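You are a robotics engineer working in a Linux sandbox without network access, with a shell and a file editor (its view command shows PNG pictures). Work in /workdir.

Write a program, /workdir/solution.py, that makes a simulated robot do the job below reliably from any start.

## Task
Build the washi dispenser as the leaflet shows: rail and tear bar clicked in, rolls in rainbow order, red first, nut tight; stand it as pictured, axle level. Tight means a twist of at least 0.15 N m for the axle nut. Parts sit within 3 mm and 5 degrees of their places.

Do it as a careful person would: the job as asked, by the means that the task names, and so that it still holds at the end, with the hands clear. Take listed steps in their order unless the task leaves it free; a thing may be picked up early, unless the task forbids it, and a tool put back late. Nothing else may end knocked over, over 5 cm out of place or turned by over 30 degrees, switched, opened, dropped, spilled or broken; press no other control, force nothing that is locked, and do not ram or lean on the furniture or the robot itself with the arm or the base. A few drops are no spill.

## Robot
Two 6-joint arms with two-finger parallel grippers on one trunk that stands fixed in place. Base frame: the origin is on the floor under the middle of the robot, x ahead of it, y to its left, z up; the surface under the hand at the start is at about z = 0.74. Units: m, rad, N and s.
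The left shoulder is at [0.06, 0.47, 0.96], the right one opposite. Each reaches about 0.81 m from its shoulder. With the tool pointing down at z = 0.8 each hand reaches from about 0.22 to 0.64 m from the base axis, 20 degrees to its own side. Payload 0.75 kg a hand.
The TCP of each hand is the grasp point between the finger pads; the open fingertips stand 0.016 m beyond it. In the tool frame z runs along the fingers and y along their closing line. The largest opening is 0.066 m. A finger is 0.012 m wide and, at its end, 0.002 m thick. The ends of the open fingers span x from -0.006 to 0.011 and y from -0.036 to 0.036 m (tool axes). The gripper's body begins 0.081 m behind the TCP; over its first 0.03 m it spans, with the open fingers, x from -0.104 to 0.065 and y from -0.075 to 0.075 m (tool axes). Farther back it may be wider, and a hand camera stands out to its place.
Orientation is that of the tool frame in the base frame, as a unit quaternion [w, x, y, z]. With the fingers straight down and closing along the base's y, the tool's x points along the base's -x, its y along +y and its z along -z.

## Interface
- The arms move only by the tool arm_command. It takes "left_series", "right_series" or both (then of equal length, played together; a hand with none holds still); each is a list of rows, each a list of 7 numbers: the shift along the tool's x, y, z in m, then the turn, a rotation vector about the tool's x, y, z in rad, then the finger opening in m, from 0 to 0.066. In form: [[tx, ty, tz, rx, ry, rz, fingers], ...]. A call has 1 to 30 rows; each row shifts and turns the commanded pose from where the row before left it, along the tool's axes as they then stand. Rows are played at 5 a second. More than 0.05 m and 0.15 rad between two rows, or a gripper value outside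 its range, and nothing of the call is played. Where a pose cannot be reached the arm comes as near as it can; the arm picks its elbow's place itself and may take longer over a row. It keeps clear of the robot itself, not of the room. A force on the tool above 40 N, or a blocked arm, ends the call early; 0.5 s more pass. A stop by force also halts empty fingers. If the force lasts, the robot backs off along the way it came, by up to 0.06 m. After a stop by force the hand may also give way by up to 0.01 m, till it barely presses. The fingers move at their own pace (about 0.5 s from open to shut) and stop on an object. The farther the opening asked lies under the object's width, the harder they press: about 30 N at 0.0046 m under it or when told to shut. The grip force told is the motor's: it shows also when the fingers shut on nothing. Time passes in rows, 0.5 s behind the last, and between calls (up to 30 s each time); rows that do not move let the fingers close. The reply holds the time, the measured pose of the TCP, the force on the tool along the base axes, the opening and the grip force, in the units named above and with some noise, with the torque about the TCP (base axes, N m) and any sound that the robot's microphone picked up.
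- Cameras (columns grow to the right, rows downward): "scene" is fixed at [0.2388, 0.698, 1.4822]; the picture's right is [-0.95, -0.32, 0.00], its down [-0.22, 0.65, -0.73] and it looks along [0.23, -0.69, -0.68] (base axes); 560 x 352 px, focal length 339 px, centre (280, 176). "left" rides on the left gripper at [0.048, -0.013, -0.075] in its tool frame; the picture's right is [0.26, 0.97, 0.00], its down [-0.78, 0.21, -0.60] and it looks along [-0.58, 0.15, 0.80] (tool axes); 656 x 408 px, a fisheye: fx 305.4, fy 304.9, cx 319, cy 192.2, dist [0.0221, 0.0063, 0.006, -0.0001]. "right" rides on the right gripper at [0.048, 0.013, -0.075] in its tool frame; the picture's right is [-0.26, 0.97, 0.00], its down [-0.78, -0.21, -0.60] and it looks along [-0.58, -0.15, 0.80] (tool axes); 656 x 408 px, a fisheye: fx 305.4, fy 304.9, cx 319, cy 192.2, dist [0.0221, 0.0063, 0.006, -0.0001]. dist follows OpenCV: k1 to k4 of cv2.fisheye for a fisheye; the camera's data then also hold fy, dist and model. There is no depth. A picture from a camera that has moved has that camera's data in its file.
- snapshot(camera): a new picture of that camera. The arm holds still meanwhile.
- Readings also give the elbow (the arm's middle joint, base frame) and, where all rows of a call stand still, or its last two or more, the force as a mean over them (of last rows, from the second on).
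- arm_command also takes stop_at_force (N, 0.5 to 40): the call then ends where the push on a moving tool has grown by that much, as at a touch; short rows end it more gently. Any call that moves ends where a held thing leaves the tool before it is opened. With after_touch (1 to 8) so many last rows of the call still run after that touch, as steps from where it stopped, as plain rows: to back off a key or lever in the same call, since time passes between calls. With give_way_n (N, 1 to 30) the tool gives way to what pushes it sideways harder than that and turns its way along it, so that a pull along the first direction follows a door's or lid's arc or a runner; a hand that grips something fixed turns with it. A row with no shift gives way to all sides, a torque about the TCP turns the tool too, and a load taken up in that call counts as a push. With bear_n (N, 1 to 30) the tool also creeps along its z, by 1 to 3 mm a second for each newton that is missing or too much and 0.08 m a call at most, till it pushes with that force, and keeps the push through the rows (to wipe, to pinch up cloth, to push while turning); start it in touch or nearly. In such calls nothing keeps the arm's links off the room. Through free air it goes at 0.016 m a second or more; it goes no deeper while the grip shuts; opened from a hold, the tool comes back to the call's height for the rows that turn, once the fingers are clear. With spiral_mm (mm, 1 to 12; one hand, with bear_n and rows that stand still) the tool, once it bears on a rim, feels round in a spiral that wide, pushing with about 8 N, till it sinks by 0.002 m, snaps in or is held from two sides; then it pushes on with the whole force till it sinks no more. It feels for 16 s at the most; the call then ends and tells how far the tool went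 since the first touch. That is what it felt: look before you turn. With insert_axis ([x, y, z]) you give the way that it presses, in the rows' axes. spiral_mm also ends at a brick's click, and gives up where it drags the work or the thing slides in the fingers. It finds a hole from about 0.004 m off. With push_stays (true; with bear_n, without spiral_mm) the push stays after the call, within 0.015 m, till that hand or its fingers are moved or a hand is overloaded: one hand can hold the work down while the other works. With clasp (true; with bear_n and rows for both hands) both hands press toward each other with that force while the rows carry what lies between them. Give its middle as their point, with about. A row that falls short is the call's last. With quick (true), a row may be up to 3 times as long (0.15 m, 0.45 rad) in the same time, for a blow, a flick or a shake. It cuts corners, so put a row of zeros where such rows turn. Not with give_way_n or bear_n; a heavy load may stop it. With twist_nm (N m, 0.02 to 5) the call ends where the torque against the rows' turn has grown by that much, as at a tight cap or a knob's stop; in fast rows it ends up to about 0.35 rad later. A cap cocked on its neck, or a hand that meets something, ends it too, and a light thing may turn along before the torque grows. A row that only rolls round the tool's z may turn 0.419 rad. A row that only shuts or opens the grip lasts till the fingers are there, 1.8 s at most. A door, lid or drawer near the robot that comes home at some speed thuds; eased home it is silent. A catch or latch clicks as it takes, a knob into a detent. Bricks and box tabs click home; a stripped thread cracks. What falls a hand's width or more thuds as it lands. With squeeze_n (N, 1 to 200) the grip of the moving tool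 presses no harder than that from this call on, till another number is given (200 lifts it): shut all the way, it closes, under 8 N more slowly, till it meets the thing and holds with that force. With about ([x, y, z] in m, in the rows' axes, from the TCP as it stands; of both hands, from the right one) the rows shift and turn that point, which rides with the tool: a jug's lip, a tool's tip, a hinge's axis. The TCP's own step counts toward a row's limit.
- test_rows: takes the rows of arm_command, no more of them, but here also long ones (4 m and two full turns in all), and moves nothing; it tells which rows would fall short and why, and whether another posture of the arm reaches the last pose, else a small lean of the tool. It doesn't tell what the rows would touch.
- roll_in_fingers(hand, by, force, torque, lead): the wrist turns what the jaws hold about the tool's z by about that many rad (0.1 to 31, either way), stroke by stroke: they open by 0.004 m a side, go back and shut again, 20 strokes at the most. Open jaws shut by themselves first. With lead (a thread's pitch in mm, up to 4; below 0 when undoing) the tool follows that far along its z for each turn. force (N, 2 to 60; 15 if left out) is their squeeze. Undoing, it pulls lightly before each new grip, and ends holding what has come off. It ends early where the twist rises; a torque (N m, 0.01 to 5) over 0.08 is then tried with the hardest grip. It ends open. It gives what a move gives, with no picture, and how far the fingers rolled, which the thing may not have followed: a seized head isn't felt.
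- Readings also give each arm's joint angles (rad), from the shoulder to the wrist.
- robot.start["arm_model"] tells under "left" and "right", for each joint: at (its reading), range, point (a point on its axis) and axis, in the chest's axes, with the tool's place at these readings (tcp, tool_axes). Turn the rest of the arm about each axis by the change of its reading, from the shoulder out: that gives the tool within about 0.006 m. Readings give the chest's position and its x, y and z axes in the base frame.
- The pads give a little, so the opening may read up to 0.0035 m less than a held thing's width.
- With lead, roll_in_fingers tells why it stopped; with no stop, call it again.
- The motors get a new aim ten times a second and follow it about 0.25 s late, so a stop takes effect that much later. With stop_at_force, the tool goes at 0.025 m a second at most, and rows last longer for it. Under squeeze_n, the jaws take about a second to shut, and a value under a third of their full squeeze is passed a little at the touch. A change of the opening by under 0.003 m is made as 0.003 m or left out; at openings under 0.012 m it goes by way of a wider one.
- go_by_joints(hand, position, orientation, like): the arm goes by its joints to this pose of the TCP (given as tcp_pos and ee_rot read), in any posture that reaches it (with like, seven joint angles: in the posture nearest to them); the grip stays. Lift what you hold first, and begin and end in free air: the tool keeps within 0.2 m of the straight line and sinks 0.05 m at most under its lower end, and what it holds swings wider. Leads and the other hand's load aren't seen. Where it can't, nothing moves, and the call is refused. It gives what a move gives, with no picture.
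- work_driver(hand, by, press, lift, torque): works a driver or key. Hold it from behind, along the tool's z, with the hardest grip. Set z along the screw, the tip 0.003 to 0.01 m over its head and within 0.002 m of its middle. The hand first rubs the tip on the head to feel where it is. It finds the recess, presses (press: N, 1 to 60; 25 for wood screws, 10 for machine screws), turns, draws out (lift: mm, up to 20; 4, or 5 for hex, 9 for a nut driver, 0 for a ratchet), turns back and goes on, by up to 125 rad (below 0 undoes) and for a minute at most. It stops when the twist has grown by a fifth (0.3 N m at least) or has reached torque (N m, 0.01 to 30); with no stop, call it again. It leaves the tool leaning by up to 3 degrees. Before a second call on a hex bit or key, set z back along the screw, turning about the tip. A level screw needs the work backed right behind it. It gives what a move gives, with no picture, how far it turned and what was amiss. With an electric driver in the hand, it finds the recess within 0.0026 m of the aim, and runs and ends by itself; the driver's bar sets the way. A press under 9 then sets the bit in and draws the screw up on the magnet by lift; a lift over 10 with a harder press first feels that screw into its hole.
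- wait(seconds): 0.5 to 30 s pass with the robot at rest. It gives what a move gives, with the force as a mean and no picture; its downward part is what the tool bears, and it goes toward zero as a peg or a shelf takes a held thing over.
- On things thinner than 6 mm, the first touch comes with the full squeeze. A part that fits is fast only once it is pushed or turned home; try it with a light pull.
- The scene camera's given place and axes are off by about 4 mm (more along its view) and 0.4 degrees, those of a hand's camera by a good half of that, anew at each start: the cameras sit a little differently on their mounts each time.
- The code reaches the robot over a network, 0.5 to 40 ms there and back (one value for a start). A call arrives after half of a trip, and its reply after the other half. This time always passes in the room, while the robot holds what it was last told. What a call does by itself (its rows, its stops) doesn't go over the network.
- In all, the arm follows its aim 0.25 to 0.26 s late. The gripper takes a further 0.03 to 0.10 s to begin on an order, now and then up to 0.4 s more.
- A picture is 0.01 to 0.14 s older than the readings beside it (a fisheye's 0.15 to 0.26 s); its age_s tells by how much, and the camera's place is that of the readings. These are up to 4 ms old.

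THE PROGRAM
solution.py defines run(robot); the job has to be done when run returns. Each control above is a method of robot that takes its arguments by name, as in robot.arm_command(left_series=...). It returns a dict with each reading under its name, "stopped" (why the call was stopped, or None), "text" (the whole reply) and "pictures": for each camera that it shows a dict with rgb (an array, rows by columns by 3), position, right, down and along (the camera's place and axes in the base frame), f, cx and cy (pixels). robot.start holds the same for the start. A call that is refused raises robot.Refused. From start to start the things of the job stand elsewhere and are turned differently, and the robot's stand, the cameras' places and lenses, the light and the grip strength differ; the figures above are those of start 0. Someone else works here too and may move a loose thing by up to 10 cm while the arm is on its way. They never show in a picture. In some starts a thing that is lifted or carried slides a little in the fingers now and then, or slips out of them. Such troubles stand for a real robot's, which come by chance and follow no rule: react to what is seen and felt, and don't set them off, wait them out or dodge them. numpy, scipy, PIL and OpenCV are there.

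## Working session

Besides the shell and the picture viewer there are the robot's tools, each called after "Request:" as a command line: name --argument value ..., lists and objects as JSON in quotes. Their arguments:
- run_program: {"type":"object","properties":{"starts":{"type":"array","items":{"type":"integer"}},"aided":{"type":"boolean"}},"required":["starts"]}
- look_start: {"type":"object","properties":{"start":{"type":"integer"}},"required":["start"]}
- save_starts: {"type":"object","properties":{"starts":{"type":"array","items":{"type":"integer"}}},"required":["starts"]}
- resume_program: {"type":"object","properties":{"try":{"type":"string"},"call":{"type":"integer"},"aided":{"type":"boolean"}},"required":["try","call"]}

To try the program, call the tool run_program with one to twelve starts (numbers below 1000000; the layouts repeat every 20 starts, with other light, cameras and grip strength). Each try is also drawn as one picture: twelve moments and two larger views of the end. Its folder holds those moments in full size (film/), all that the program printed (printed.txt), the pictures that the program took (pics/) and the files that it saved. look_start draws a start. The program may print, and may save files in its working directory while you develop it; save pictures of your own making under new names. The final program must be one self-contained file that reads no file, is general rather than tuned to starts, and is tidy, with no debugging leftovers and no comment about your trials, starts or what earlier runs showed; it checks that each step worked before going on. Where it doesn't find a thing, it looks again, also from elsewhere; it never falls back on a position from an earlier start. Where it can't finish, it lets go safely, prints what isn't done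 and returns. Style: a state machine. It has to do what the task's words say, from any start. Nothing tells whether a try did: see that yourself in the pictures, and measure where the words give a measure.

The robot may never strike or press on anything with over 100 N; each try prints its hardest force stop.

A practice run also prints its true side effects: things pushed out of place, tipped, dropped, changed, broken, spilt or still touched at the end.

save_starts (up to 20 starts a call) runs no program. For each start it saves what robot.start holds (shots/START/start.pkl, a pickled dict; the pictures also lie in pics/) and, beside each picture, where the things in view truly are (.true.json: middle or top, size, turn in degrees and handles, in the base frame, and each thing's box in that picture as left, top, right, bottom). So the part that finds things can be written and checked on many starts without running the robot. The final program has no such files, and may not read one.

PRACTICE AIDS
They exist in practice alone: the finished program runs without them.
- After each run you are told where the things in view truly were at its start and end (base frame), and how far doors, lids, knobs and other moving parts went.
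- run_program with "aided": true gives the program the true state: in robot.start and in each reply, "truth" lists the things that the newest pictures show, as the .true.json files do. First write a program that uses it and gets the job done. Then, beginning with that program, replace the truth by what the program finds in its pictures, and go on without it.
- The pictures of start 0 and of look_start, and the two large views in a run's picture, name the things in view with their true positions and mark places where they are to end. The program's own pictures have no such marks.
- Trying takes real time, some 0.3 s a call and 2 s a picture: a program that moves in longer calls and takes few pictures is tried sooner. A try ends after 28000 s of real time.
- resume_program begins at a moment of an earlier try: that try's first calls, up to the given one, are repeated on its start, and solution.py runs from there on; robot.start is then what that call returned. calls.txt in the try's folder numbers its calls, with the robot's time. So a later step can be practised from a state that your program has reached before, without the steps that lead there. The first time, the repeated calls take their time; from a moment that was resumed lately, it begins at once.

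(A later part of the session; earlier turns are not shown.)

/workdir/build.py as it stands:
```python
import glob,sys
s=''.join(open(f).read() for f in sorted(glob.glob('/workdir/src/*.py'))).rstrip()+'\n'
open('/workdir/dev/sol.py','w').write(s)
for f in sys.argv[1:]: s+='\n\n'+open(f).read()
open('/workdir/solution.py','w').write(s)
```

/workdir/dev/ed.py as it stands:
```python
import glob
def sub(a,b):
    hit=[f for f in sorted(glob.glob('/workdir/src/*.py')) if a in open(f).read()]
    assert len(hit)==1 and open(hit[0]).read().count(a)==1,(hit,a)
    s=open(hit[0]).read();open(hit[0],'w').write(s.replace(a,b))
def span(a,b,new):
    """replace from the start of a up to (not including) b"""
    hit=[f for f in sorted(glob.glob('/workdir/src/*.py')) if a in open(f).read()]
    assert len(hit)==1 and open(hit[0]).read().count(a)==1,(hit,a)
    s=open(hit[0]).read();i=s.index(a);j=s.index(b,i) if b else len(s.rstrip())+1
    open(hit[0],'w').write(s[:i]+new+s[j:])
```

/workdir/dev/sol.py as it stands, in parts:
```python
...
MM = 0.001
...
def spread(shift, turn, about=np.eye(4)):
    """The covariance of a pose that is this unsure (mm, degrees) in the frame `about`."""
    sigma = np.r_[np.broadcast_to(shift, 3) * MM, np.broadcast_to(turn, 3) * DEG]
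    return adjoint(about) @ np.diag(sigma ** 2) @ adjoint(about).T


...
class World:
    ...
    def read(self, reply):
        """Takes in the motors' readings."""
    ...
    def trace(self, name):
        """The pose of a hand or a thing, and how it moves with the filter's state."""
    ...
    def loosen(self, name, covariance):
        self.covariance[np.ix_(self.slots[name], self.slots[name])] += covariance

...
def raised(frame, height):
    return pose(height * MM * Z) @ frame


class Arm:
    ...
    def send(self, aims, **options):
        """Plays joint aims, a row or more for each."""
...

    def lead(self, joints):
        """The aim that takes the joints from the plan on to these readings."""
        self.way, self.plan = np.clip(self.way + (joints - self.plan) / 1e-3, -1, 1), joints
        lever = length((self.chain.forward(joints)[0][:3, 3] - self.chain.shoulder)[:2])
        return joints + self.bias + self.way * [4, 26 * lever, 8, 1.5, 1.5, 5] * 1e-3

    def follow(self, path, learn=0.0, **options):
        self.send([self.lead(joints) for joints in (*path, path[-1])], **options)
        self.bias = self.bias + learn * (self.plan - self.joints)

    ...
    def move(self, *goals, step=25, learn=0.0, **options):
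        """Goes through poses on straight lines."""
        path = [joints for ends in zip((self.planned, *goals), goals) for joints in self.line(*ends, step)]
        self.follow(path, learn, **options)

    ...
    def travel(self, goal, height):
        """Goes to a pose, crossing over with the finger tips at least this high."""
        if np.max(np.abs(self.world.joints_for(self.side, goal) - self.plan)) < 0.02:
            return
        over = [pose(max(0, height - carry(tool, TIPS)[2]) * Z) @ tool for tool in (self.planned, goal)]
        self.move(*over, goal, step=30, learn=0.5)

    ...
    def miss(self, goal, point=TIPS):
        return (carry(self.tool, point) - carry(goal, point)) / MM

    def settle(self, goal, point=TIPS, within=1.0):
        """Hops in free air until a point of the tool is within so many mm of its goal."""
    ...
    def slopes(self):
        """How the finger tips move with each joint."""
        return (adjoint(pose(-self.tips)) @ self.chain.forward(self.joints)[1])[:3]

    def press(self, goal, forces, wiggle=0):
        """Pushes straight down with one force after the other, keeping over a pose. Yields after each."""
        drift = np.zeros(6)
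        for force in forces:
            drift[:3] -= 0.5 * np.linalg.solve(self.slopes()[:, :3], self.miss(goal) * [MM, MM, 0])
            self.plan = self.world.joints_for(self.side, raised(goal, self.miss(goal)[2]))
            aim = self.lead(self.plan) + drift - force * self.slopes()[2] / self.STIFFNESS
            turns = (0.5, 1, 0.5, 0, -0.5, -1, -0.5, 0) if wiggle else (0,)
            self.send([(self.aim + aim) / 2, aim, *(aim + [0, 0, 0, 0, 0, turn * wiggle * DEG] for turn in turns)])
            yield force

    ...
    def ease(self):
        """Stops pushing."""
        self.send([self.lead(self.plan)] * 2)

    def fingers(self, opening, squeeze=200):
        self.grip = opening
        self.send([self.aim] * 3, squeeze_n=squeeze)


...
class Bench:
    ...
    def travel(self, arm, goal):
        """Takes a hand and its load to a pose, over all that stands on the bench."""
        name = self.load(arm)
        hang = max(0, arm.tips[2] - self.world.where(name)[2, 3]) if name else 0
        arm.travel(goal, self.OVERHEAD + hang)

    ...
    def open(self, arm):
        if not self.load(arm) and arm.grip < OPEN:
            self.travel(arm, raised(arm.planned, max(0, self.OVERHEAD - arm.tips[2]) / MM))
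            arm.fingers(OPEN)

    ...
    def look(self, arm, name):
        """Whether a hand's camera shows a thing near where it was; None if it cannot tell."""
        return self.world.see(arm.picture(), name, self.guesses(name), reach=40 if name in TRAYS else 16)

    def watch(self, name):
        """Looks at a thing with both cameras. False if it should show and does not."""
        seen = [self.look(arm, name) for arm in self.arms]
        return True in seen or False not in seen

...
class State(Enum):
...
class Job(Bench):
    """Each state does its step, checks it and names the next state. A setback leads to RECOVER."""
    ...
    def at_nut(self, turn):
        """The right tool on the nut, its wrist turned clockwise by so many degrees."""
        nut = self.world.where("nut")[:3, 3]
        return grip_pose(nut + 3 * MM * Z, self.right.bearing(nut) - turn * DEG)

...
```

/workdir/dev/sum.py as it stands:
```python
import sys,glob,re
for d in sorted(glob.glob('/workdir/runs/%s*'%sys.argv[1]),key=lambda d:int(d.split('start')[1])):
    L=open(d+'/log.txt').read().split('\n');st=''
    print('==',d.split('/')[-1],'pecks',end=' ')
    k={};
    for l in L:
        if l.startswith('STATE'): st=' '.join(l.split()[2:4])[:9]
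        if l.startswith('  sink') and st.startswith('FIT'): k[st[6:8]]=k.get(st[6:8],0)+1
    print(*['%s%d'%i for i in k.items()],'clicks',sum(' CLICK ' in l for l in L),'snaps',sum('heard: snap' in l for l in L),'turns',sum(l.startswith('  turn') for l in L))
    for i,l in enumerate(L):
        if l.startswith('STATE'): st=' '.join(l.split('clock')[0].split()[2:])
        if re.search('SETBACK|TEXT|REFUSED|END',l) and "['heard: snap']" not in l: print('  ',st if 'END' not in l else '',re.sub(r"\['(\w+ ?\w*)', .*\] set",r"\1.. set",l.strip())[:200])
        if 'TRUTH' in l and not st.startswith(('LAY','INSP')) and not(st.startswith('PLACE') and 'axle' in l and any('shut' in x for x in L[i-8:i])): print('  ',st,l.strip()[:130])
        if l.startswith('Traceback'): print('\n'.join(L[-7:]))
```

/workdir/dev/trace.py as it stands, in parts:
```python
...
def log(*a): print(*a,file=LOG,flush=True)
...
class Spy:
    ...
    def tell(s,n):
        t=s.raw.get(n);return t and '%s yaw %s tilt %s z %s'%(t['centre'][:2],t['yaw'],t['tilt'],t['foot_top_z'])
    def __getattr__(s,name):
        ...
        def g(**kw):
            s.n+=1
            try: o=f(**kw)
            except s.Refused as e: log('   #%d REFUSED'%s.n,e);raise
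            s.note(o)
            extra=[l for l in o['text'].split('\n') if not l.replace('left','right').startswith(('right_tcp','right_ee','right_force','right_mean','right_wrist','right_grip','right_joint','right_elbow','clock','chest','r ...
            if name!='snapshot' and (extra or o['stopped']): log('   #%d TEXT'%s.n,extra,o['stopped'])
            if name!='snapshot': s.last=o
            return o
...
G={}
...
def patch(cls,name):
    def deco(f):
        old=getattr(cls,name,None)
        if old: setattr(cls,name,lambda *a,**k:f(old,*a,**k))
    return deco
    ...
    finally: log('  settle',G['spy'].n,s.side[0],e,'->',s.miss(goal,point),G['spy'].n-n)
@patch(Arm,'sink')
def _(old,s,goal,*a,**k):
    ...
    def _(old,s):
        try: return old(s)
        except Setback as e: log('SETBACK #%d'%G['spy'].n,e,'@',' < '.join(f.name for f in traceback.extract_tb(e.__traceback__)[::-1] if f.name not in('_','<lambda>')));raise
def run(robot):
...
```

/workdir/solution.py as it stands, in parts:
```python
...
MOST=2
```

Request:
run_program --starts '[13,0,16,5,3,11]' --aided true

```text
start 13: the program ran to its end; ended at 687 s after 515 calls; force stops 0; side effects: none; picture: runs/031_start13/film.png
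truly, at the start (base frame, m): dispenser axle middle [0.342, -0.051, 0.8], turned -35.0 degrees; red striped washi roll middle [0.529, 0.199, 0.753], turned -175.0 degrees; orange striped washi roll middle [0.315, 0.161, 0.753], turned 168.0 degrees; yellow striped washi roll middle [0.531, 0.119, 0.753], turned -53.0 degrees; green striped washi roll middle [0.34, 0.265, 0.753], turned 59.0 degrees; blue striped washi roll middle [0.434, 0.316, 0.753], turned -22.0 degrees; purple striped washi roll middle [0.394, 0.152, 0.753], turned 155.0 degrees; end plate middle [0.389, -0.232, 0.762], turned -91.0 degrees; tear bar middle [0.507, -0.32, 0.8], turned -91.0 degrees; foot rail middle [0.51, -0.221, 0.8], turned -91.0 degrees; axle nut middle [0.498, -0.283, 0.751], turned -132.0 degrees; tape tray middle [0.433, 0.223, 0.745], turned -96.0 degrees; dispenser parts tray middle [0.438, -0.269, 0.755], turned -91.0 degrees
truly, at the end (base frame, m): dispenser axle middle [0.336, -0.023, 0.8], turned -44.0 degrees; red striped washi roll middle [0.35, -0.032, 0.756], turned -173.0 degrees; orange striped washi roll middle [0.35, -0.033, 0.771], turned 168.0 degrees; yellow striped washi roll middle [0.35, -0.032, 0.786], turned -111.0 degrees; green striped washi roll middle [0.349, -0.032, 0.801], turned 61.0 degrees; blue striped washi roll middle [0.349, -0.032, 0.816], turned 11.0 degrees; purple striped washi roll middle [0.349, -0.032, 0.831], turned 172.0 degrees; end plate middle [0.335, -0.023, 0.845], turned -44.0 degrees; tear bar middle [0.314, 0.006, 0.796], turned -44.0 degrees; foot rail middle [0.308, -0.019, 0.796], turned -109.0 degrees; axle nut middle [0.349, -0.032, 0.861], turned -102.0 degrees; tape tray middle [0.433, 0.223, 0.745],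 turned -96.0 degrees; dispenser parts tray middle [0.438, -0.269, 0.755], turned -91.0 degrees
halt

start 0: the program ran to its end; ended at 889 s after 568 calls; force stops 0; side effects: none; picture: runs/031_start0/film.png
truly, at the start (base frame, m): dispenser axle middle [0.535, -0.073, 0.8], turned -170.0 degrees; red striped washi roll middle [0.493, 0.269, 0.753], turned 5.0 degrees; orange striped washi roll middle [0.427, 0.307, 0.753], turned -69.0 degrees; yellow striped washi roll middle [0.558, 0.22, 0.753], turned 90.0 degrees; green striped washi roll middle [0.618, 0.31, 0.753], turned 14.0 degrees; blue striped washi roll middle [0.481, 0.396, 0.753], turned -123.0 degrees; purple striped washi roll middle [0.427, 0.206, 0.753], turned 68.0 degrees; end plate middle [0.45, -0.227, 0.762], turned -90.0 degrees; tear bar middle [0.57, -0.311, 0.8], turned -90.0 degrees; foot rail middle [0.57, -0.213, 0.8], turned -90.0 degrees; axle nut middle [0.476, -0.334, 0.751], turned -134.0 degrees; dispenser parts tray middle [0.5, -0.263, 0.755], turned -90.0 degrees; tape tray middle [0.507, 0.298, 0.745], turned -90.0 degrees
truly, at the end (base frame, m): dispenser axle middle [0.439, -0.04, 0.8], turned -78.0 degrees; red striped washi roll middle [0.445, -0.055, 0.756], turned -31.0 degrees; orange striped washi roll middle [0.446, -0.055, 0.771], turned -106.0 degrees; yellow striped washi roll middle [0.446, -0.056, 0.786], turned 55.0 degrees; green striped washi roll middle [0.446, -0.055, 0.801], turned -36.0 degrees; blue striped washi roll middle [0.446, -0.056, 0.816], turned -129.0 degrees; purple striped washi roll middle [0.446, -0.056, 0.831], turned 33.0 degrees; end plate middle [0.44, -0.041, 0.845], turned -77.0 degrees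; tear bar middle [0.437, -0.004, 0.796], turned -78.0 degrees; foot rail middle [0.419, -0.023, 0.796], turned -123.0 degrees; axle nut middle [0.446, -0.055, 0.857], turned 11.0 degrees; dispenser parts tray middle [0.499, -0.263, 0.755], turned -90.0 degrees; tape tray middle [0.507, 0.298, 0.745], turned -90.0 degrees; dispenser leaflet middle [0.809, -0.021, 0.873], turned -93.0 degrees
halt

start 16: the program ran to its end; ended at 706 s after 520 calls; force stops 0; side effects: none; picture: runs/031_start16/film.png
truly, at the start (base frame, m): dispenser axle middle [0.292, 0.053, 0.8], turned 136.0 degrees; red striped washi roll middle [0.394, 0.304, 0.753], turned 95.0 degrees; orange striped washi roll middle [0.28, 0.311, 0.753], turned 101.0 degrees; yellow striped washi roll middle [0.418, 0.238, 0.753], turned 122.0 degrees; green striped washi roll middle [0.287, 0.372, 0.753], turned 95.0 degrees; blue striped washi roll middle [0.382, 0.391, 0.753], turned 85.0 degrees; purple striped washi roll middle [0.32, 0.242, 0.753], turned 86.0 degrees; end plate middle [0.302, -0.228, 0.762], turned -91.0 degrees; tear bar middle [0.421, -0.314, 0.8], turned -91.0 degrees; foot rail middle [0.422, -0.216, 0.8], turned -91.0 degrees; axle nut middle [0.435, -0.355, 0.751], turned -151.0 degrees; dispenser parts tray middle [0.351, -0.265, 0.755], turned -91.0 degrees; tape tray middle [0.344, 0.299, 0.745], turned -85.0 degrees; dispenser leaflet middle [0.63, 0.031, 0.873], turned -92.0 degrees
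truly, at the end (base frame, m): dispenser axle middle [0.313, -0.011, 0.8], turned -48.0 degrees; red striped washi roll middle [0.326, -0.021, 0.756], turned 100.0 degrees; orange striped washi roll middle [0.326, -0.021, 0.771], turned 100.0 degrees; yellow striped washi roll middle [0.326, -0.021, 0.786], turned 119.0 degrees; green striped washi roll middle [0.325, -0.022, 0.801], turned 92.0 degrees; blue striped washi roll middle [0.325, -0.022, 0.816], turned 68.0 degrees; purple striped washi roll middle [0.325, -0.021, 0.831], turned 98.0 degrees; end plate middle [0.312, -0.011, 0.845], turned -48.0 degrees; tear bar middle [0.293, 0.019, 0.796], turned -47.0 degrees; foot rail middle [0.286, -0.006, 0.796], turned -105.0 degrees; axle nut middle [0.326, -0.021, 0.861], turned -85.0 degrees; dispenser parts tray middle [0.351, -0.264, 0.755], turned -91.0 degrees; tape tray middle [0.344, 0.299, 0.745], turned -85.0 degrees; dispenser leaflet middle [0.63, 0.031, 0.873], turned -92.0 degrees
halt

start 5: the program ran to its end; ended at 522 s after 356 calls; force stops 0; side effects: none; picture: runs/031_start5/film.png
truly, at the start (base frame, m): dispenser axle middle [0.535, -0.079, 0.8], turned 83.0 degrees; red striped washi roll middle [0.582, 0.118, 0.753], turned 9.0 degrees; orange striped washi roll middle [0.495, 0.154, 0.753], turned -92.0 degrees; yellow striped washi roll middle [0.489, 0.069, 0.753], turned 132.0 degrees; green striped washi roll middle [0.418, 0.115, 0.753], turned -179.0 degrees; blue striped washi roll middle [0.565, 0.221, 0.753], turned 69.0 degrees; purple striped washi roll middle [0.358, 0.107, 0.753], turned 101.0 degrees; end plate middle [0.448, -0.258, 0.762], turned -99.0 degrees; tear bar middle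 [0.553, -0.361, 0.8], turned -99.0 degrees; foot rail middle [0.569, -0.263, 0.8], turned -99.0 degrees; axle nut middle [0.519, -0.32, 0.751], turned 7.0 degrees; tape tray middle [0.468, 0.149, 0.745], turned -86.0 degrees; dispenser parts tray middle [0.492, -0.302, 0.755], turned -99.0 degrees
truly, at the end (base frame, m): dispenser axle middle [0.396, -0.066, 0.8], turned -53.0 degrees; red striped washi roll middle [0.408, -0.077, 0.756], turned -14.0 degrees; orange striped washi roll middle [0.404, -0.072, 0.84], turned -121.0 degrees; yellow striped washi roll middle [0.489, 0.069, 0.753], turned 132.0 degrees; green striped washi roll middle [0.418, 0.115, 0.753], turned -179.0 degrees; blue striped washi roll middle [0.565, 0.221, 0.753], turned 69.0 degrees; purple striped washi roll middle [0.358, 0.107, 0.753], turned 101.0 degrees; end plate middle [0.448, -0.258, 0.762], turned -99.0 degrees; tear bar middle [0.379, -0.033, 0.796], turned -53.0 degrees; foot rail middle [0.369, -0.058, 0.796], turned -105.0 degrees; axle nut middle [0.519, -0.32, 0.751], turned 6.0 degrees; dispenser parts tray middle [0.491, -0.302, 0.755], turned -99.0 degrees; tape tray middle [0.468, 0.149, 0.745], turned -86.0 degrees; dispenser leaflet middle [0.786, -0.07, 0.873], turned -85.0 degrees
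halt

start 3: the program ran to its end; ended at 296 s after 164 calls; force stops 0; side effects: none; picture: runs/031_start3/film.png
truly, at the start (base frame, m): dispenser axle middle [0.451, 0.061, 0.8], turned -21.0 degrees; red striped washi roll middle [0.451, 0.259, 0.753], turned 87.0 degrees; orange striped washi roll middle [0.351, 0.263, 0.753], turned 87.0 degrees; yellow striped washi roll middle [0.422, 0.176, 0.753], turned -154.0 degrees; green striped washi roll middle [0.383, 0.338, 0.753], turned 122.0 degrees; blue striped washi roll middle [0.455, 0.337, 0.753], turned 87.0 degrees; purple striped washi roll middle [0.286, 0.207, 0.753], turned -24.0 degrees; end plate middle [0.349, -0.17, 0.762], turned -97.0 degrees; tear bar middle [0.458, -0.268, 0.8], turned -97.0 degrees; foot rail middle [0.47, -0.17, 0.8], turned -97.0 degrees; axle nut middle [0.491, -0.288, 0.751], turned 72.0 degrees; tape tray middle [0.401, 0.261, 0.745], turned -93.0 degrees; dispenser parts tray middle [0.394, -0.211, 0.755], turned -97.0 degrees; dispenser leaflet middle [0.687, -0.023, 0.873], turned -93.0 degrees
truly, at the end (base frame, m): dispenser axle middle [0.49, 0.144, 0.768], turned -7.0 degrees; red striped washi roll middle [0.451, 0.259, 0.753], turned 87.0 degrees; orange striped washi roll middle [0.351, 0.263, 0.753], turned 87.0 degrees; yellow striped washi roll middle [0.422, 0.176, 0.753], turned -154.0 degrees; green striped washi roll middle [0.383, 0.338, 0.753], turned 122.0 degrees; blue striped washi roll middle [0.455, 0.337, 0.753], turned 87.0 degrees; purple striped washi roll middle [0.286, 0.207, 0.753], turned -24.0 degrees; end plate middle [0.349, -0.17, 0.762], turned -97.0 degrees; tear bar middle [0.458, -0.268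, 0.8], turned -97.0 degrees; foot rail middle [0.47, -0.17, 0.8], turned -97.0 degrees; axle nut middle [0.491, -0.288, 0.751], turned 72.0 degrees; tape tray middle [0.401, 0.261, 0.745], turned -93.0 degrees; dispenser parts tray middle [0.394, -0.211, 0.755], turned -97.0 degrees
halt

start 11: the program ran to its end; ended at 1217 s after 699 calls; force stops 0; side effects: none; picture: runs/031_start11/film.png
truly, at the start (base frame, m): dispenser axle middle [0.547, -0.035, 0.8], turned -37.0 degrees; red striped washi roll middle [0.374, 0.234, 0.753], turned 29.0 degrees; orange striped washi roll middle [0.472, 0.331, 0.753], turned -10.0 degrees; yellow striped washi roll middle [0.589, 0.408, 0.753], turned 80.0 degrees; green striped washi roll middle [0.4, 0.352, 0.753], turned -50.0 degrees; blue striped washi roll middle [0.498, 0.436, 0.753], turned 22.0 degrees; purple striped washi roll middle [0.47, 0.237, 0.753], turned -156.0 degrees; end plate middle [0.444, -0.244, 0.762], turned -95.0 degrees; tear bar middle [0.557, -0.338, 0.8], turned -95.0 degrees; foot rail middle [0.565, -0.24, 0.8], turned -95.0 degrees; axle nut middle [0.517, -0.281, 0.751], turned 145.0 degrees; dispenser parts tray middle [0.491, -0.284, 0.755], turned -95.0 degrees; tape tray middle [0.483, 0.335, 0.745], turned -91.0 degrees
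truly, at the end (base frame, m): dispenser axle middle [0.436, -0.021, 0.8], turned -67.0 degrees; red striped washi roll middle [0.445, -0.035, 0.756], turned -143.0 degrees; orange striped washi roll middle [0.445, -0.035, 0.771], turned -47.0 degrees; yellow striped washi roll middle [0.445, -0.035, 0.786], turned 26.0 degrees; green striped washi roll middle [0.445, -0.035, 0.801], turned -89.0 degrees; blue striped washi roll middle [0.445, -0.035, 0.816], turned -98.0 degrees; purple striped washi roll middle [0.445, -0.035, 0.831], turned -149.0 degrees; end plate middle [0.436, -0.022, 0.845], turned -67.0 degrees; tear bar middle [0.428, 0.014, 0.796], turned -67.0 degrees; foot rail middle [0.412, -0.007, 0.796], turned -121.0 degrees; axle nut middle [0.445, -0.035, 0.855], turned 62.0 degrees; tape tray middle [0.483, 0.335, 0.745], turned -91.0 degrees; dispenser parts tray middle [0.491, -0.282, 0.755], turned -95.0 degrees
halt
```

```bash
cd /workdir; python3 dev/sum.py 031
```

```text
== 031_start0 pecks fo2 te2 re1 or1 ye1 gr1 bl1 pu1 en2 nu1 clicks 1 snaps 2 turns 7
   TIGHTEN [] TRUTH moved #479 axle [0.4, -0.021, 0.8] -51.0 -> [0.407, -0.024] yaw -52.0 tilt 0 z [0.74, 0.861]
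   TIGHTEN [] #508 TEXT ['heard: pop'] None
   TIGHTEN [] TRUTH moved #538 axle [0.413, -0.025, 0.801] -54.0 -> [0.423, -0.024] yaw -74.0 tilt 0 z [0.74, 0.862]
   TIGHTEN [] #538 TEXT ['stopped in row 26 (left hand): the held thing left the tool; the commanded pose is now the measured one'] stopped in row 26 (left hand): the held thing left the tool; the commanded pose is
   TIGHTEN [] SETBACK #538 the right hand was stopped: stopped in row 26 (left hand): the held thing left the tool; the commanded pose is now the measured one @ send < follow < move < turn_nut < on_tighten
   RECOVER [] TRUTH moved #539 axle [0.423, -0.024, 0.801] -74.0 -> [0.425, -0.022] yaw -75.0 tilt 1 z [0.747, 0.869]
   RECOVER [] TRUTH moved #540 axle [0.425, -0.022, 0.808] -75.0 -> [0.426, -0.021] yaw -75.0 tilt 0 z [0.74, 0.861]
   RECOVER [] TRUTH moved #546 axle [0.426, -0.021, 0.801] -76.0 -> [0.436, -0.013] yaw -93.0 tilt 0 z [0.74, 0.861]
   TIGHTEN [] TRUTH moved #552 axle [0.436, -0.013, 0.8] -93.0 -> [0.442, -0.027] yaw -89.0 tilt 0 z [0.74, 0.861]
   TIGHTEN [] TRUTH moved #554 axle [0.442, -0.028, 0.8] -88.0 -> [0.439, -0.04] yaw -78.0 tilt 0 z [0.74, 0.861]
   TIGHTEN [] SETBACK #554 the left hand has not got the end plate @ hold_dispenser < on_tighten
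   TIGHTEN [] SETBACK #568 the left hand has not got the end plate @ hold_dispenser < on_tighten
    END #568 [] setbacks 3 clock 889 real 1837
== 031_start3 pecks clicks 0 snaps 0 turns 0
   PLACE_BASE ['foot rail'] #56 TEXT ['stopped in row 7 (right hand): the held thing left the tool; the commanded pose is now the measured one'] stopped in row 7 (right hand): the held thing left the tool; the commanded pose is 
   PLACE_BASE ['foot rail'] SETBACK #56 the right hand was stopped: stopped in row 7 (right hand): the held thing left the tool; the commanded pose is now the measured one @ send < follow < move < fetch < on_place_base
   RECOVER ['foot rail'] SETBACK #110 the axle is nowhere to be seen @ find < on_recover
   PLACE_BASE ['foot rail'] SETBACK #164 the axle is nowhere to be seen @ find < fetch < on_place_base
    END #164 foot rail.. setbacks 3 clock 296 real 412
== 031_start5 pecks fo2 te2 re1 or1 clicks 0 snaps 2 turns 0
   FIT ['orange'] TRUTH moved #235 axle [0.395, -0.07, 0.8] -56.0 -> [0.394, -0.066] yaw -55.0 tilt 0 z [0.74, 0.861]
   CHECK ['orange'] SETBACK #250 the orange is not in its place @ on_check
   FETCH ['orange'] SETBACK #304 the orange is nowhere to be seen @ find < fetch < on_fetch
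   FETCH ['orange'] SETBACK #356 the orange is nowhere to be seen @ find < fetch < on_fetch
    END #356 orange.. setbacks 3 clock 522 real 761
== 031_start11 pecks fo3 te3 re1 or1 ye1 gr1 bl1 pu1 en2 nu1 clicks 0 snaps 2 turns 18
   TIGHTEN [] #553 TEXT ['stopped in row 14 (right hand): the torque grew by the amount asked; the commanded pose is now the measured one'] stopped in row 14 (right hand): the torque grew by the amount asked; the c
   TIGHTEN [] #580 TEXT ["left hand out of reach, approached as far as the arm can: row 9 (row 9: the arm can't take that pose from this posture; short by 0.029 m and 0.14 rad)"] None
   TIGHTEN [] SETBACK #580 the left hand was stopped: out of reach @ send < follow < swing < stand_by < on_tighten
   TIGHTEN [] #604 TEXT ['stopped in row 3 (right hand): the torque grew by the amount asked; the commanded pose is now the measured one'] stopped in row 3 (right hand): the torque grew by the amount asked; the com
   TIGHTEN [] #612 TEXT ['stopped in row 7 (right hand): the torque grew by the amount asked; the commanded pose is now the measured one'] stopped in row 7 (right hand): the torque grew by the amount asked; the com
   LAY_DOWN [] #642 TEXT ['stopped in row 18 (right hand): the held thing left the tool; the commanded pose is now the measured one'] stopped in row 18 (right hand): the held thing left the tool; the commanded pose 
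   LAY_DOWN [] SETBACK #642 the right hand was stopped: stopped in row 18 (right hand): the held thing left the tool; the commanded pose is now the measured one @ send < follow < move < on_lay_down
   INSPECT [] SETBACK #699 the axle is nowhere to be seen @ find < on_inspect
    END #699 [] setbacks 3 clock 1218 real 2878
== 031_start13 pecks fo2 te3 re1 or1 ye1 gr1 bl1 pu1 en2 nu1 clicks 1 snaps 2 turns 0
   FETCH ['nut'] #462 TEXT ['stopped in row 7 (right hand): the held thing left the tool; the commanded pose is now the measured one'] stopped in row 7 (right hand): the held thing left the tool; the commanded pose is
   FETCH ['nut'] SETBACK #462 the right hand was stopped: stopped in row 7 (right hand): the held thing left the tool; the commanded pose is now the measured one @ send < follow < move < fetch < on_fetch
   TIGHTEN [] #508 TEXT ["left hand out of reach, approached as far as the arm can: row 6 (row 6: the arm can't take that pose from this posture; short by 0.013 m and 0.07 rad)"] None
   TIGHTEN [] SETBACK #508 the left hand was stopped: out of reach @ send < follow < swing < hold_dispenser < on_tighten
   TIGHTEN [] #515 TEXT ["left hand out of reach, approached as far as the arm can: row 4 (row 4: the arm would meet the robot's body; short by 0.022 m and 0.0 rad)"] None
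   TIGHTEN [] SETBACK #515 the left hand was stopped: out of reach @ send < follow < move < hold_dispenser < on_tighten
    END #515 [] setbacks 3 clock 687 real 1077
== 031_start16 pecks fo2 te6 re1 or1 ye1 gr1 bl1 pu1 en2 nu1 clicks 0 snaps 2 turns 0
   FIT ['tear bar'] TRUTH moved #192 axle [0.309, -0.013, 0.8] -56.0 -> [0.307, -0.018] yaw -52.0 tilt 0 z [0.74, 0.861]
   FIT ['tear bar'] TRUTH moved #193 axle [0.307, -0.018, 0.8] -52.0 -> [0.309, -0.014] yaw -54.0 tilt 0 z [0.74, 0.861]
   FETCH ['nut'] TRUTH moved #453 nut [0.435, -0.354, 0.751] -151.0 -> [0.422, -0.358] yaw -151.0 tilt 0 z [0.746, 0.757]
   FETCH ['nut'] TRUTH moved #454 nut [0.422, -0.358, 0.752] -151.0 -> [0.418, -0.359] yaw -151.0 tilt 1 z [0.746, 0.757]
   FETCH ['nut'] TRUTH moved #455 nut [0.418, -0.359, 0.752] -151.0 -> [0.406, -0.363] yaw -150.0 tilt 0 z [0.746, 0.757]
   FETCH ['nut'] SETBACK #462 the nut is not between the fingers @ fetch < on_fetch
   TIGHTEN [] #511 TEXT ["left hand out of reach, approached as far as the arm can: row 3 (row 3: the arm would meet the robot's body; short by 0.013 m and 0.0 rad)"] None
   TIGHTEN [] SETBACK #511 the left hand was stopped: out of reach @ send < follow < move < hold_dispenser < on_tighten
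   TIGHTEN [] #520 TEXT ["left hand out of reach, approached as far as the arm can: row 3 (row 3: the arm would meet the robot's body; short by 0.011 m and 0.0 rad)"] None
   TIGHTEN [] SETBACK #520 the left hand was stopped: out of reach @ send < follow < move < hold_dispenser < on_tighten
    END #520 [] setbacks 3 clock 706 real 1101
```

```bash
cd /workdir; sed -n '/STATE.*TIGHTEN/,/STATE.*RECOVER/p' runs/031_start0/log.txt | head -42 | cut -c1-165; echo; grep -E "turn|LAY" runs/031_start11/log.txt | cut -c1-165;  sed -n '/STATE.*LAY_DOWN/,/STATE.*RECOVER/p' runs/031_start11/log.txt | cut -c1-150
```

```text
STATE #470 TIGHTEN [] clock 626 real 1016 cpu 39
  settle 475 l [ 3.9 -1.9  4.4] -> [0.7 0.4 0.3] 2
  settle 478 l [-1.1 -1.6 -0. ] -> [-0.1  0.4  1.4] 2
   TRUTH moved #479 axle [0.4, -0.021, 0.8] -51.0 -> [0.407, -0.024] yaw -52.0 tilt 0 z [0.74, 0.861]
  shut 479 l 49.3 29.6
  see 482 r end plate True 95/0.60/4.9 g1 a [  0.5   0.2 102.3][ 1.  -5.3 -0.3] [0.407, -0.023] yaw -53.0 tilt 6 z [0.835, 0.855]
  see 482 r nut True 58/0.77/2.5 g0 a [ -0.1   0.  116.1][-0.  0.  0.] [0.419, -0.034] yaw -67.0 tilt 0 z [0.856, 0.867]
  settle 484 r [-1.4  1.4  4.6] -> [0.5 1.  0.1] 1
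  shut 485 r 22.4 29.7
  turn 486 (0.17, 220) False by 219 22.4 [0.05, -0.01, 0.03] [4.9, 7.3, -4.0] [0.42, -0.033] yaw 74.0 tilt 0 z [0.855, 0.867]
  see 490 r end plate True 93/0.61/2.6 g0 a [  0.   -0.3 103.2][ 1.1 -5.8 -0.3] [0.407, -0.022] yaw -53.0 tilt 7 z [0.834, 0.856]
  see 490 r nut True 58/0.76/2.9 g1 a [ -1.1  -0.1 116.3][ 0.4 -3.8  0. ] [0.419, -0.033] yaw 74.0 tilt 0 z [0.855, 0.866]
  settle 491 r [-3.6 -1.2 -0.1] -> [0.1 0.1 0.2] 1
  shut 492 r 22.8 30.1
  turn 493 (0.17, 220) False by 219 22.8 [-0.02, 0.0, 0.12] [9.4, 11.5, -0.4] [0.419, -0.033] yaw -144.0 tilt 0 z [0.855, 0.866]
  see 497 r end plate True 93/0.59/1.5 g0 a [  0.4  -0.2 103.6][ 1.1 -6.1 -0.3] [0.407, -0.022] yaw -53.0 tilt 8 z [0.834, 0.856]
  see 497 r nut True 58/0.76/1.4 g0 a [ -1.2  -0.2 115.6][ 0.5 -4.1  0. ] [0.419, -0.033] yaw -144.0 tilt 0 z [0.855, 0.866]
  settle 499 r [-2.1 -0.3  1.6] -> [-0.9 -0.4 -1. ] 2
  shut 500 r 22.8 29.8
  turn 501 (0.17, 220) False by 219 22.7 [0.01, -0.12, 0.08] [8.1, 10.6, -3.3] [0.42, -0.033] yaw -5.0 tilt 0 z [0.854, 0.865]
  see 505 r end plate True 92/0.58/1.5 g0 a [  0.5  -0.2 104. ][ 1.3 -6.3 -0.4] [0.407, -0.022] yaw -53.0 tilt 8 z [0.834, 0.856]
  see 505 r nut True 58/0.76/1.0 g0 a [ -1.3  -0.2 115. ][ 0.4 -4.2  0. ] [0.42, -0.033] yaw -5.0 tilt 0 z [0.854, 0.865]
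  settle 507 r [-1.4 -1.   0.7] -> [0.4 0.9 0.5] 2
   #508 TEXT ['heard: pop'] None
  shut 508 r 22.4 30.2
  turn 509 (0.17, 220) False by 219 22.4 [-0.04, -0.03, 0.07] [6.4, 9.1, -3.4] [0.42, -0.032] yaw 136.0 tilt 0 z [0.854, 0.865]
  see 513 r end plate True 93/0.59/1.4 g0 a [  0.5  -0.2 104.5][ 1.6 -6.8 -0.4] [0.408, -0.021] yaw -53.0 tilt 8 z [0.833, 0.856]
  see 513 r nut True 58/0.74/1.7 g0 a [ -1.3  -0.4 114.7][ 0.4 -4.2  0. ] [0.42, -0.032] yaw 136.0 tilt 0 z [0.853, 0.864]
  settle 514 r [-1.2 -0.5 -0.3] -> [-0.6  0.1 -0. ] 1
  shut 515 r 22.8 30.3
  turn 516 (0.17, 220) False by 219 22.7 [-0.04, 0.08, 0.11] [9.5, 9.1, -0.6] [0.423, -0.034] yaw -82.0 tilt 0 z [0.853, 0.864]
  see 520 r end plate True 91/0.62/3.6 g0 a [  0.6  -0.1 104.6][ 1.6 -6.6 -0.5] [0.411, -0.024] yaw -56.0 tilt 7 z [0.834, 0.856]
  see 520 r nut True 58/0.74/1.2 g0 a [ -1.3  -0.4 114. ][ 0.6 -4.3  0. ] [0.423, -0.035] yaw -82.0 tilt 0 z [0.853, 0.864]
  settle 521 r [-3.3  2.4  0.5] -> [-0.6 -0.1  0.5] 1
  shut 522 r 22.8 30.5
  turn 523 (0.17, 220) False by 219 22.8 [-0.02, 0.09, 0.1] [8.0, 9.9, -0.7] [0.423, -0.035] yaw 58.0 tilt 1 z [0.853, 0.864]
  see 527 r end plate True 92/0.67/2.3 g0 a [  0.6  -0.1 104.9][ 1.6 -5.9 -0.5] [0.411, -0.025] yaw -56.0 tilt 6 z [0.835, 0.855]
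  see 527 r nut True 43/0.72/1.5 g0 a [ -1.2  -0.4 113.1][ 0.7 -4.3  0. ] [0.423, -0.036] yaw 58.0 tilt 0 z [0.852, 0.863]
  settle 529 r [-1.5  2.3  0.9] -> [-0.5  0.1  1. ] 2
  shut 530 r 22.4 30.4
  turn 531 (0.17, 220) False by 219 22.4 [-0.07, 0.01, 0.1] [8.5, 10.5, 0.3] [0.425, -0.035] yaw -162.0 tilt 0 z [0.852, 0.863]
  see 535 r end plate True 91/0.69/2.0 g0 a [  0.5  -0.1 105.1][ 1.5 -4.8 -0.5] [0.413, -0.025] yaw -56.0 tilt 4 z [0.837, 0.854]

  turn 475 (0.17, 220) False by 219 22.7 [-0.07, -0.03, 0.12] [5.7, 9.1, -2.0] [0.405, -0.035] yaw 5.0 tilt 0 z [0.855, 0.867]
  turn 484 (0.17, 220) False by 219 22.4 [-0.13, 0.03, 0.07] [7.9, 9.9, -2.1] [0.405, -0.035] yaw 144.0 tilt 0 z [0.855, 0.866]
  turn 492 (0.17, 220) False by 219 22.4 [-0.13, 0.05, 0.08] [7.3, 8.2, -1.4] [0.405, -0.035] yaw -75.0 tilt 0 z [0.854, 0.865]
  turn 499 (0.17, 220) False by 219 22.7 [-0.08, 0.0, 0.1] [7.1, 8.4, -0.4] [0.405, -0.035] yaw 66.0 tilt 0 z [0.854, 0.865]
  turn 507 (0.17, 220) False by 219 22.6 [-0.07, -0.12, 0.12] [5.5, 6.4, -3.8] [0.406, -0.035] yaw -154.0 tilt 0 z [0.853, 0.864]
  turn 514 (0.17, 220) False by 219 22.2 [-0.09, -0.01, 0.14] [6.2, 8.4, -2.1] [0.406, -0.035] yaw -13.0 tilt 0 z [0.852, 0.864]
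  turn 521 (0.17, 220) False by 218 22.7 [0.0, 0.05, 0.09] [7.8, 9.1, -1.8] [0.406, -0.035] yaw 129.0 tilt 0 z [0.852, 0.863]
  turn 528 (0.17, 220) False by 219 22.7 [0.14, -0.22, 0.1] [0.8, 2.2, -5.3] [0.407, -0.035] yaw -90.0 tilt 0 z [0.851, 0.862]
  turn 538 (0.17, 220) False by 219 22.2 [0.03, -0.23, 0.11] [3.7, 6.0, -4.5] [0.408, -0.035] yaw 50.0 tilt 0 z [0.85, 0.862]
  turn 546 (0.17, 220) False by 219 22.2 [-0.08, 0.01, 0.14] [7.2, 10.1, -3.5] [0.408, -0.035] yaw -163.0 tilt 0 z [0.85, 0.861]
  turn 553 (0.17, 220) True by 89 22.2 [-0.07, 0.09, -0.33] [4.9, 7.0, 1.8] [0.411, -0.033] yaw 117.0 tilt 0 z [0.85, 0.861]
  turn 561 (0.3, 60) False by 59 22.6 [-0.19, 0.1, 0.28] [2.3, 3.5, 3.7] [0.411, -0.034] yaw 95.0 tilt 0 z [0.85, 0.861]
  turn 568 (0.3, 60) False by 60 22.2 [0.06, 0.06, 0.27] [-6.4, -9.0, -0.5] [0.41, -0.036] yaw 89.0 tilt 0 z [0.85, 0.861]
  turn 575 (0.3, 60) False by 60 22.4 [0.05, -0.14, 0.12] [-6.5, -9.4, -1.5] [0.41, -0.036] yaw 84.0 tilt 0 z [0.85, 0.861]
  turn 604 (0.17, 220) True by 10 22.6 [0.06, -0.04, -0.11] [0.0, 0.9, 0.4] [0.411, -0.036] yaw 82.0 tilt 0 z [0.85, 0.861]
  turn 612 (0.3, 60) True by 12 22.6 [0.13, -0.02, -0.1] [-1.1, -1.1, -0.6] [0.411, -0.036] yaw 80.0 tilt 0 z [0.85, 0.861]
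  turn 619 (0.3, 60) False by 59 22.7 [0.02, -0.07, 0.26] [-5.6, -7.7, -1.2] [0.41, -0.037] yaw 74.0 tilt 0 z [0.85, 0.861]
  turn 627 (0.3, 60) False by 59 22.7 [-0.16, 0.03, 0.19] [0.6, 1.3, 3.4] [0.411, -0.037] yaw 70.0 tilt 0 z [0.85, 0.861]
STATE #632 LAY_DOWN [] clock 1107 real 2691 cpu 49
STATE #632 LAY_DOWN [] clock 1107 real 2691 cpu 49
  see 635 l axle True 174/0.72/1.0 g0  [410.2 -38.5 739.3][  0.1  -0.2 -58.8] [0.4, -0.024] yaw -59.0 tilt 0 z [0.74, 0.861]
  see 636 r axle True 70/0.89/2.1 g0  [408.9 -38.5 739.4][  0.1  -0.2 -59.4] [0.4, -0.024] yaw -59.0 tilt 0 z [0.74, 0.861]
  see 636 r end plate True 117/0.76/3.5 g0 a [  0.   -0.9 102.4][-0.6 -0.7 -0.5] [0.4, -0.025] yaw -59.0 tilt 0 z [0.841, 0.85]
  see 636 r nut True 58/0.76/1.8 g0 a [ -0.5  -0.3 111.3][ 0.1 -1.4 -0. ] [0.411, -0.037] yaw 70.0 tilt 0 z [0.85, 0.861]
  settle 639 r [ 0.2 -0.9  4.4] -> [ 0.7 -0.6  0.5] 1
  settle 640 r [ 0.7 -0.6 14.5] -> [-0.2 -0.5 -0.9] 1
  shut 641 r 22.6 33.2
   TRUTH moved #642 axle [0.4, -0.025, 0.801] -58.0 -> [0.437, -0.021] yaw -67.0 tilt 0 z [0.74, 0.861]
   #642 TEXT ['stopped in row 18 (right hand): the held thing left the tool; the commanded pose is now the measured one'] stopped in row 18 (right han
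SETBACK #642 the right hand was stopped: stopped in row 18 (right hand): the held thing left the tool; the commanded pose is now the measured one @ se
STATE #642 RECOVER [] clock 1124 real 2730 cpu 50
```

```bash
cd /workdir; sed -n '/STATE.*PLACE/,/STATE.*RECOVER/p' runs/031_start3/log.txt | head -10 | cut -c1-150; sed -n '/STATE.*FETCH..\Worange/,/STATE.*RECOVER/p' runs/031_start5/log.txt | grep -v "axle True" | head -30 | cut -c1-150; sed -n '/STATE.*FETCH..\Wnut/,/STATE.*RECOVER/p' runs/031_start16/log.txt | head -12 | cut -c1-150; ls runs/031_start3/pics | sed -n 20,32p | tr '\n' ' '
```

```text
STATE #35 PLACE_BASE ['foot rail'] clock 58 real 90 cpu 6
  grasp axle tilt 24 q [0.91, 1.01, 0.71, 0.01, 1.01, -0.07]
  see 37 r axle True 56/0.88/1.7 g0  [467.4  57.4 740. ][  0.2  -0.3 -20.4] [0.451, 0.061] yaw -21.0 tilt 0 z [0.74, 0.861]
  settle 41 r [ 1.5 -1.7 17.2] -> [ 0.2 -0.4  0.3] 3
  see 42 r axle True 82/0.87/1.1 g0  [467.3  57.5 740. ][  0.3  -0.4 -20.4] [0.451, 0.061] yaw -21.0 tilt 0 z [0.74, 0.861]
  settle 47 r [-1.4  1.   6.3] -> [-0.9  0.8 -0.1] 4
  see 48 r axle True 121/0.88/1.0 g0  [467.5  57.6 740. ][  0.3  -0.4 -20.3] [0.451, 0.061] yaw -21.0 tilt 0 z [0.74, 0.861]
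  settle 54 r [-1.4  0.7 -0.3] -> [-0.7  0.3  0.5] 6
  shut 55 r 27.2 29.0
   #56 TEXT ['stopped in row 7 (right hand): the held thing left the tool; the commanded pose is now the measured one'] stopped in row 7 (right hand):
STATE #215 FETCH ['orange'] clock 308 real 428 cpu 19
  grasp orange tilt 20 q [-0.65, 0.71, 1.58, 0.08, 0.5, -0.13]
  see 217 l orange True 70/0.95/0.5 g0  [491.9 156.2 746.1][-0. -0. -0.] [0.495, 0.154] yaw -92.0 tilt 0 z [0.746, 0.761]
  settle 222 l [-3.8  6.2 33.1] -> [ 0.3 -0.   1.1] 4
  see 223 l orange True 70/0.95/1.1 g0  [492.  156.2 746.1][-0.  0. -0.] [0.495, 0.154] yaw -92.0 tilt 0 z [0.746, 0.761]
  settle 225 l [ 0.4 -0.8  5.6] -> [ 0.4 -0.5  0.9] 1
  see 226 l orange True 70/0.95/0.6 g0  [492.  156.2 746.2][-0.   0.1 -0. ] [0.495, 0.154] yaw -92.0 tilt 0 z [0.746, 0.761]
  shut 227 l 43.2 11.2
STATE #228 FIT ['orange'] clock 328 real 455 cpu 20
  see 231 l orange True 70/0.95/0.5 g0 l [ 4.2 -0.7 19.1][ -42.  -155.     7.8] 
  see 231 r orange True 27/0.81/0.9 g0 l [ 4.4 -0.6 18.9][ -42.  -154.9    7.8] 
  see 234 l orange True 70/0.95/0.4 g0 l [ 4.2 -0.7 19.1][ -42.  -155.     7.7] 
  see 234 r orange True 19/0.83/0.9 g0 l [ 4.2 -0.7 19.3][ -42.  -155.1    7.8] 
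   TRUTH moved #235 axle [0.395, -0.07, 0.8] -56.0 -> [0.394, -0.066] yaw -55.0 tilt 0 z [0.74, 0.861]
  settle 238 l [ -1.8   6.  -12.8] -> [ 1.3 -0.5 -1. ] 3
  see 240 l orange True 70/0.95/1.2 g1 l [ 3.  -0.7 18.9][ -44.1 -162.3    4.4] 
  see 240 r orange True 16/0.80/0.5 g0 l [ 2.9 -0.7 19. ][ -44.1 -162.4    4.5] 
  sink 242 l [ -4.2   4.9 -11.7] 2 [4.1, -10.5, 5.1]
STATE #246 CHECK ['orange'] clock 353 real 505 cpu 22
  see 250 l orange True 23/0.63/3.7 g1 a [-1.  -0.8 19. ][ 0.4 -7.2 -0. ] [0.406, -0.073] yaw -120.0 tilt 33 z [0.818, 0.862]
  see 250 r orange True 36/0.90/4.1 g1 a [ 0.6 -0.6  9.9][ 0.5 -0.4  0. ] [0.406, -0.073] yaw -120.0 tilt 33 z [0.818, 0.862]
SETBACK #250 the orange is not in its place @ on_check
STATE #250 RECOVER ['orange'] clock 356 real 512 cpu 23
STATE #255 FETCH ['orange'] clock 363 real 520 cpu 23
  grasp orange tilt 44 q [-0.8, 1.15, 0.82, -0.86, 1.0, 1.63]
  see 257 l orange None 1/0.00/0.0 g0 a [ 0.6 -0.6  9.9][ 0.5 -0.4  0. ] [0.406, -0.073] yaw -119.0 tilt 33 z [0.819, 0.862]
  see 259 l orange False 68/0.24/0.3 g0  [ 406.2 -131.2  740. ][0. 0. 0.] [0.404, -0.072] yaw -121.0 tilt 33 z [0.818, 0.862]
  see 261 l orange None 0/0.00/0.0 g0  [ 440. -226.  746.][0. 0. 0.] [0.404, -0.072] yaw -121.0 tilt 33 z [0.818, 0.862]
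  see 268 r orange False 51/0.42/0.2 g0  [408.2 -34.2 740. ][0. 0. 0.] [0.404, -0.072] yaw -121.0 tilt 33 z [0.818, 0.862]
  see 270 r orange False 44/0.62/0.2 g1  [441.1 -27.5 740. ][0. 0. 0.] [0.404, -0.072] yaw -121.0 tilt 33 z [0.818, 0.862]
STATE #451 FETCH ['nut'] clock 601 real 942 cpu 36
  grasp nut tilt 0 q [0.26, 0.51, 1.92, 0.07, 0.7, 1.0]
   TRUTH moved #453 nut [0.435, -0.354, 0.751] -151.0 -> [0.422, -0.358] yaw -151.0 tilt 0 z [0.746, 0.757]
   TRUTH moved #454 nut [0.422, -0.358, 0.752] -151.0 -> [0.418, -0.359] yaw -151.0 tilt 1 z [0.746, 0.757]
  see 454 r nut True 58/0.85/2.6 g0  [ 435.8 -356.3  745.9][0. 0. 0.] [0.418, -0.359] yaw -151.0 tilt 1 z [0.746, 0.757]
   TRUTH moved #455 nut [0.418, -0.359, 0.752] -151.0 -> [0.406, -0.363] yaw -150.0 tilt 0 z [0.746, 0.757]
  settle 457 r [-3.2  2.8 32.7] -> [ 0.2 -0.3 -0. ] 2
  see 458 r nut False 58/0.00/0.0 g0  [ 435.8 -356.3  745.9][0. 0. 0.] [0.406, -0.363] yaw -150.0 tilt 0 z [0.746, 0.757]
  settle 461 r [0.2 0.8 5.9] -> [-0.3  0.4  1.1] 2
  see 462 r nut False 58/0.00/0.0 g0  [ 435.8 -356.3  745.9][0. 0. 0.] [0.405, -0.363] yaw -150.0 tilt 0 z [0.746, 0.757]
SETBACK #462 the nut is not between the fingers @ fetch < on_fetch
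STATE #462 RECOVER ['nut'] clock 619 real 964 cpu 37
015_right.png 017_right.json 017_right.png 019_left.json 019_left.png 022_left.json 022_left.png 025_left.json 025_left.png 027_left.json 027_left.png 030_left.json 030_left.png 
```

```bash
cd /workdir
grep -E "STATE.*TIGHTEN" runs/031_start{13,16,0,11}/log.txt | head -12
python3 - <<'EOF'
s=open('/workdir/dev/trace.py').read()
s=s.replace("""@patch(Arm,'sink')""","""MOT=open('motion.txt','w')
@patch(Arm,'follow')
def _(old,s,path,learn=0.0,**k):
    b=s.bias
    try: old(s,path,learn,**k)
    finally: print(G['spy'].n,s.side[0],learn,'q',s.plan.round(2).tolist(),'err',((s.joints-s.plan)*1e3).round().astype(int),'bias',(b*1e3).round().astype(int),'miss',s.miss(s.planned),file=MOT,flush=True)
@patch(Arm,'sink')""")
s=s.replace("log('   #%d TEXT'%s.n,extra,o['stopped'])","log('   #%d TEXT'%s.n,[e.replace('; the commanded pose is now the measured one','').replace('approached as far as the arm can','') for e in extra])")
s=s.replace("""        except Setback as e: log('SETBACK #%d'%G['spy'].n,e,""","""        except Setback as e: log('SETBACK #%d'%G['spy'].n,str(e)[:50],[G['spy'].tell(n) for n in map(s.load,s.arms) if n],""")
open('/workdir/dev/trace.py','w').write(s)
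EOF
cd dev && python3 - <<'EOF'
from ed import *
sub("""        return joints + self.bias + self.way * [4, 26 * lever, 8, 1.5, 1.5, 5] * 1e-3
""","""        friction = self.way * [4, 26 * lever, 8, 1.5, 1.5, 5] * 1e-3
        return joints + self.bias + friction - (push and push * self.slopes()[2] / self.STIFFNESS)
""")
sub('''    def lead(self, joints):
        """The aim that takes the joints from the plan on to these readings."""''','''    def lead(self, joints, push=0.0):
        """The aim that takes the joints from the plan on to these readings, and pushes down (N)."""''')
sub("""    def follow(self, path, learn=0.0, **options):
        self.send([self.lead(joints) for""","""    def follow(self, path, learn=0.0, push=0.0, **options):
        self.send([self.lead(joints, push) for""")
sub("aim = self.lead(self.plan) + drift - force * self.slopes()[2] / self.STIFFNESS","aim = self.lead(self.plan, force) + drift")
EOF
cd /workdir; cat > dev/opt.py <<'EOF'
RESUME='031:0:470 031:5:228'
def on_tighten(s):
    world,arm=s.world,s.right;T=G['spy'].tell
    for stroke in range(14):
        world.loosen("axle", spread([2, 2, 0.1], [0, 0, 3]))
        world.loosen("nut", spread([0, 0, 0.7], 0))
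        world.loosen("end plate", spread([0, 0, 0.3], [0, 1, 0]))
        if stroke: arm.move(s.at_nut(0), s.at_nut(-110), step=45)
        else:
            s.travel(arm, raised(s.at_nut(-110), 25));arm.fingers(.036)
        s.watch('axle');s.look(arm, "end plate");s.look(arm, "nut")
        if not stroke: arm.move(raised(s.at_nut(-110), 5), step=8)
        arm.settle(s.at_nut(-110), within=1.3);arm.fingers(0)
        F=2 if stroke<9 else 14
        arm.move(*map(s.at_nut, np.linspace(-110, 110, 30)[1:]), step=45,push=F)
        o=arm.reply;log('  turn',G['spy'].n,F,'%.1f'%(arm.opening/MM),o['right_wrist_torque'][2],o['right_force'][2],arm.miss(arm.planned),'N',T('nut'),'P',T('end plate'))
        arm.ease();arm.fingers(.036)
    return State.DONE
Job.on_tighten=on_tighten
STOP=lambda j:j.state is State.CHECK
EOF
python3 build.py dev/trace.py dev/opt.py
```

```text
runs/031_start13/log.txt:STATE #506 TIGHTEN [] clock 671 real 1061 cpu 37
runs/031_start13/log.txt:STATE #513 TIGHTEN [] clock 682 real 1072 cpu 37
runs/031_start16/log.txt:STATE #508 TIGHTEN [] clock 680 real 1075 cpu 39
runs/031_start16/log.txt:STATE #518 TIGHTEN [] clock 701 real 1096 cpu 39
runs/031_start0/log.txt:STATE #470 TIGHTEN [] clock 626 real 1016 cpu 39
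runs/031_start0/log.txt:STATE #548 TIGHTEN [] clock 854 real 1785 cpu 43
runs/031_start0/log.txt:STATE #561 TIGHTEN [] clock 876 real 1821 cpu 43
runs/031_start11/log.txt:STATE #459 TIGHTEN [] clock 612 real 1002 cpu 41
runs/031_start11/log.txt:STATE #589 TIGHTEN [] clock 1001 real 2327 cpu 47
```

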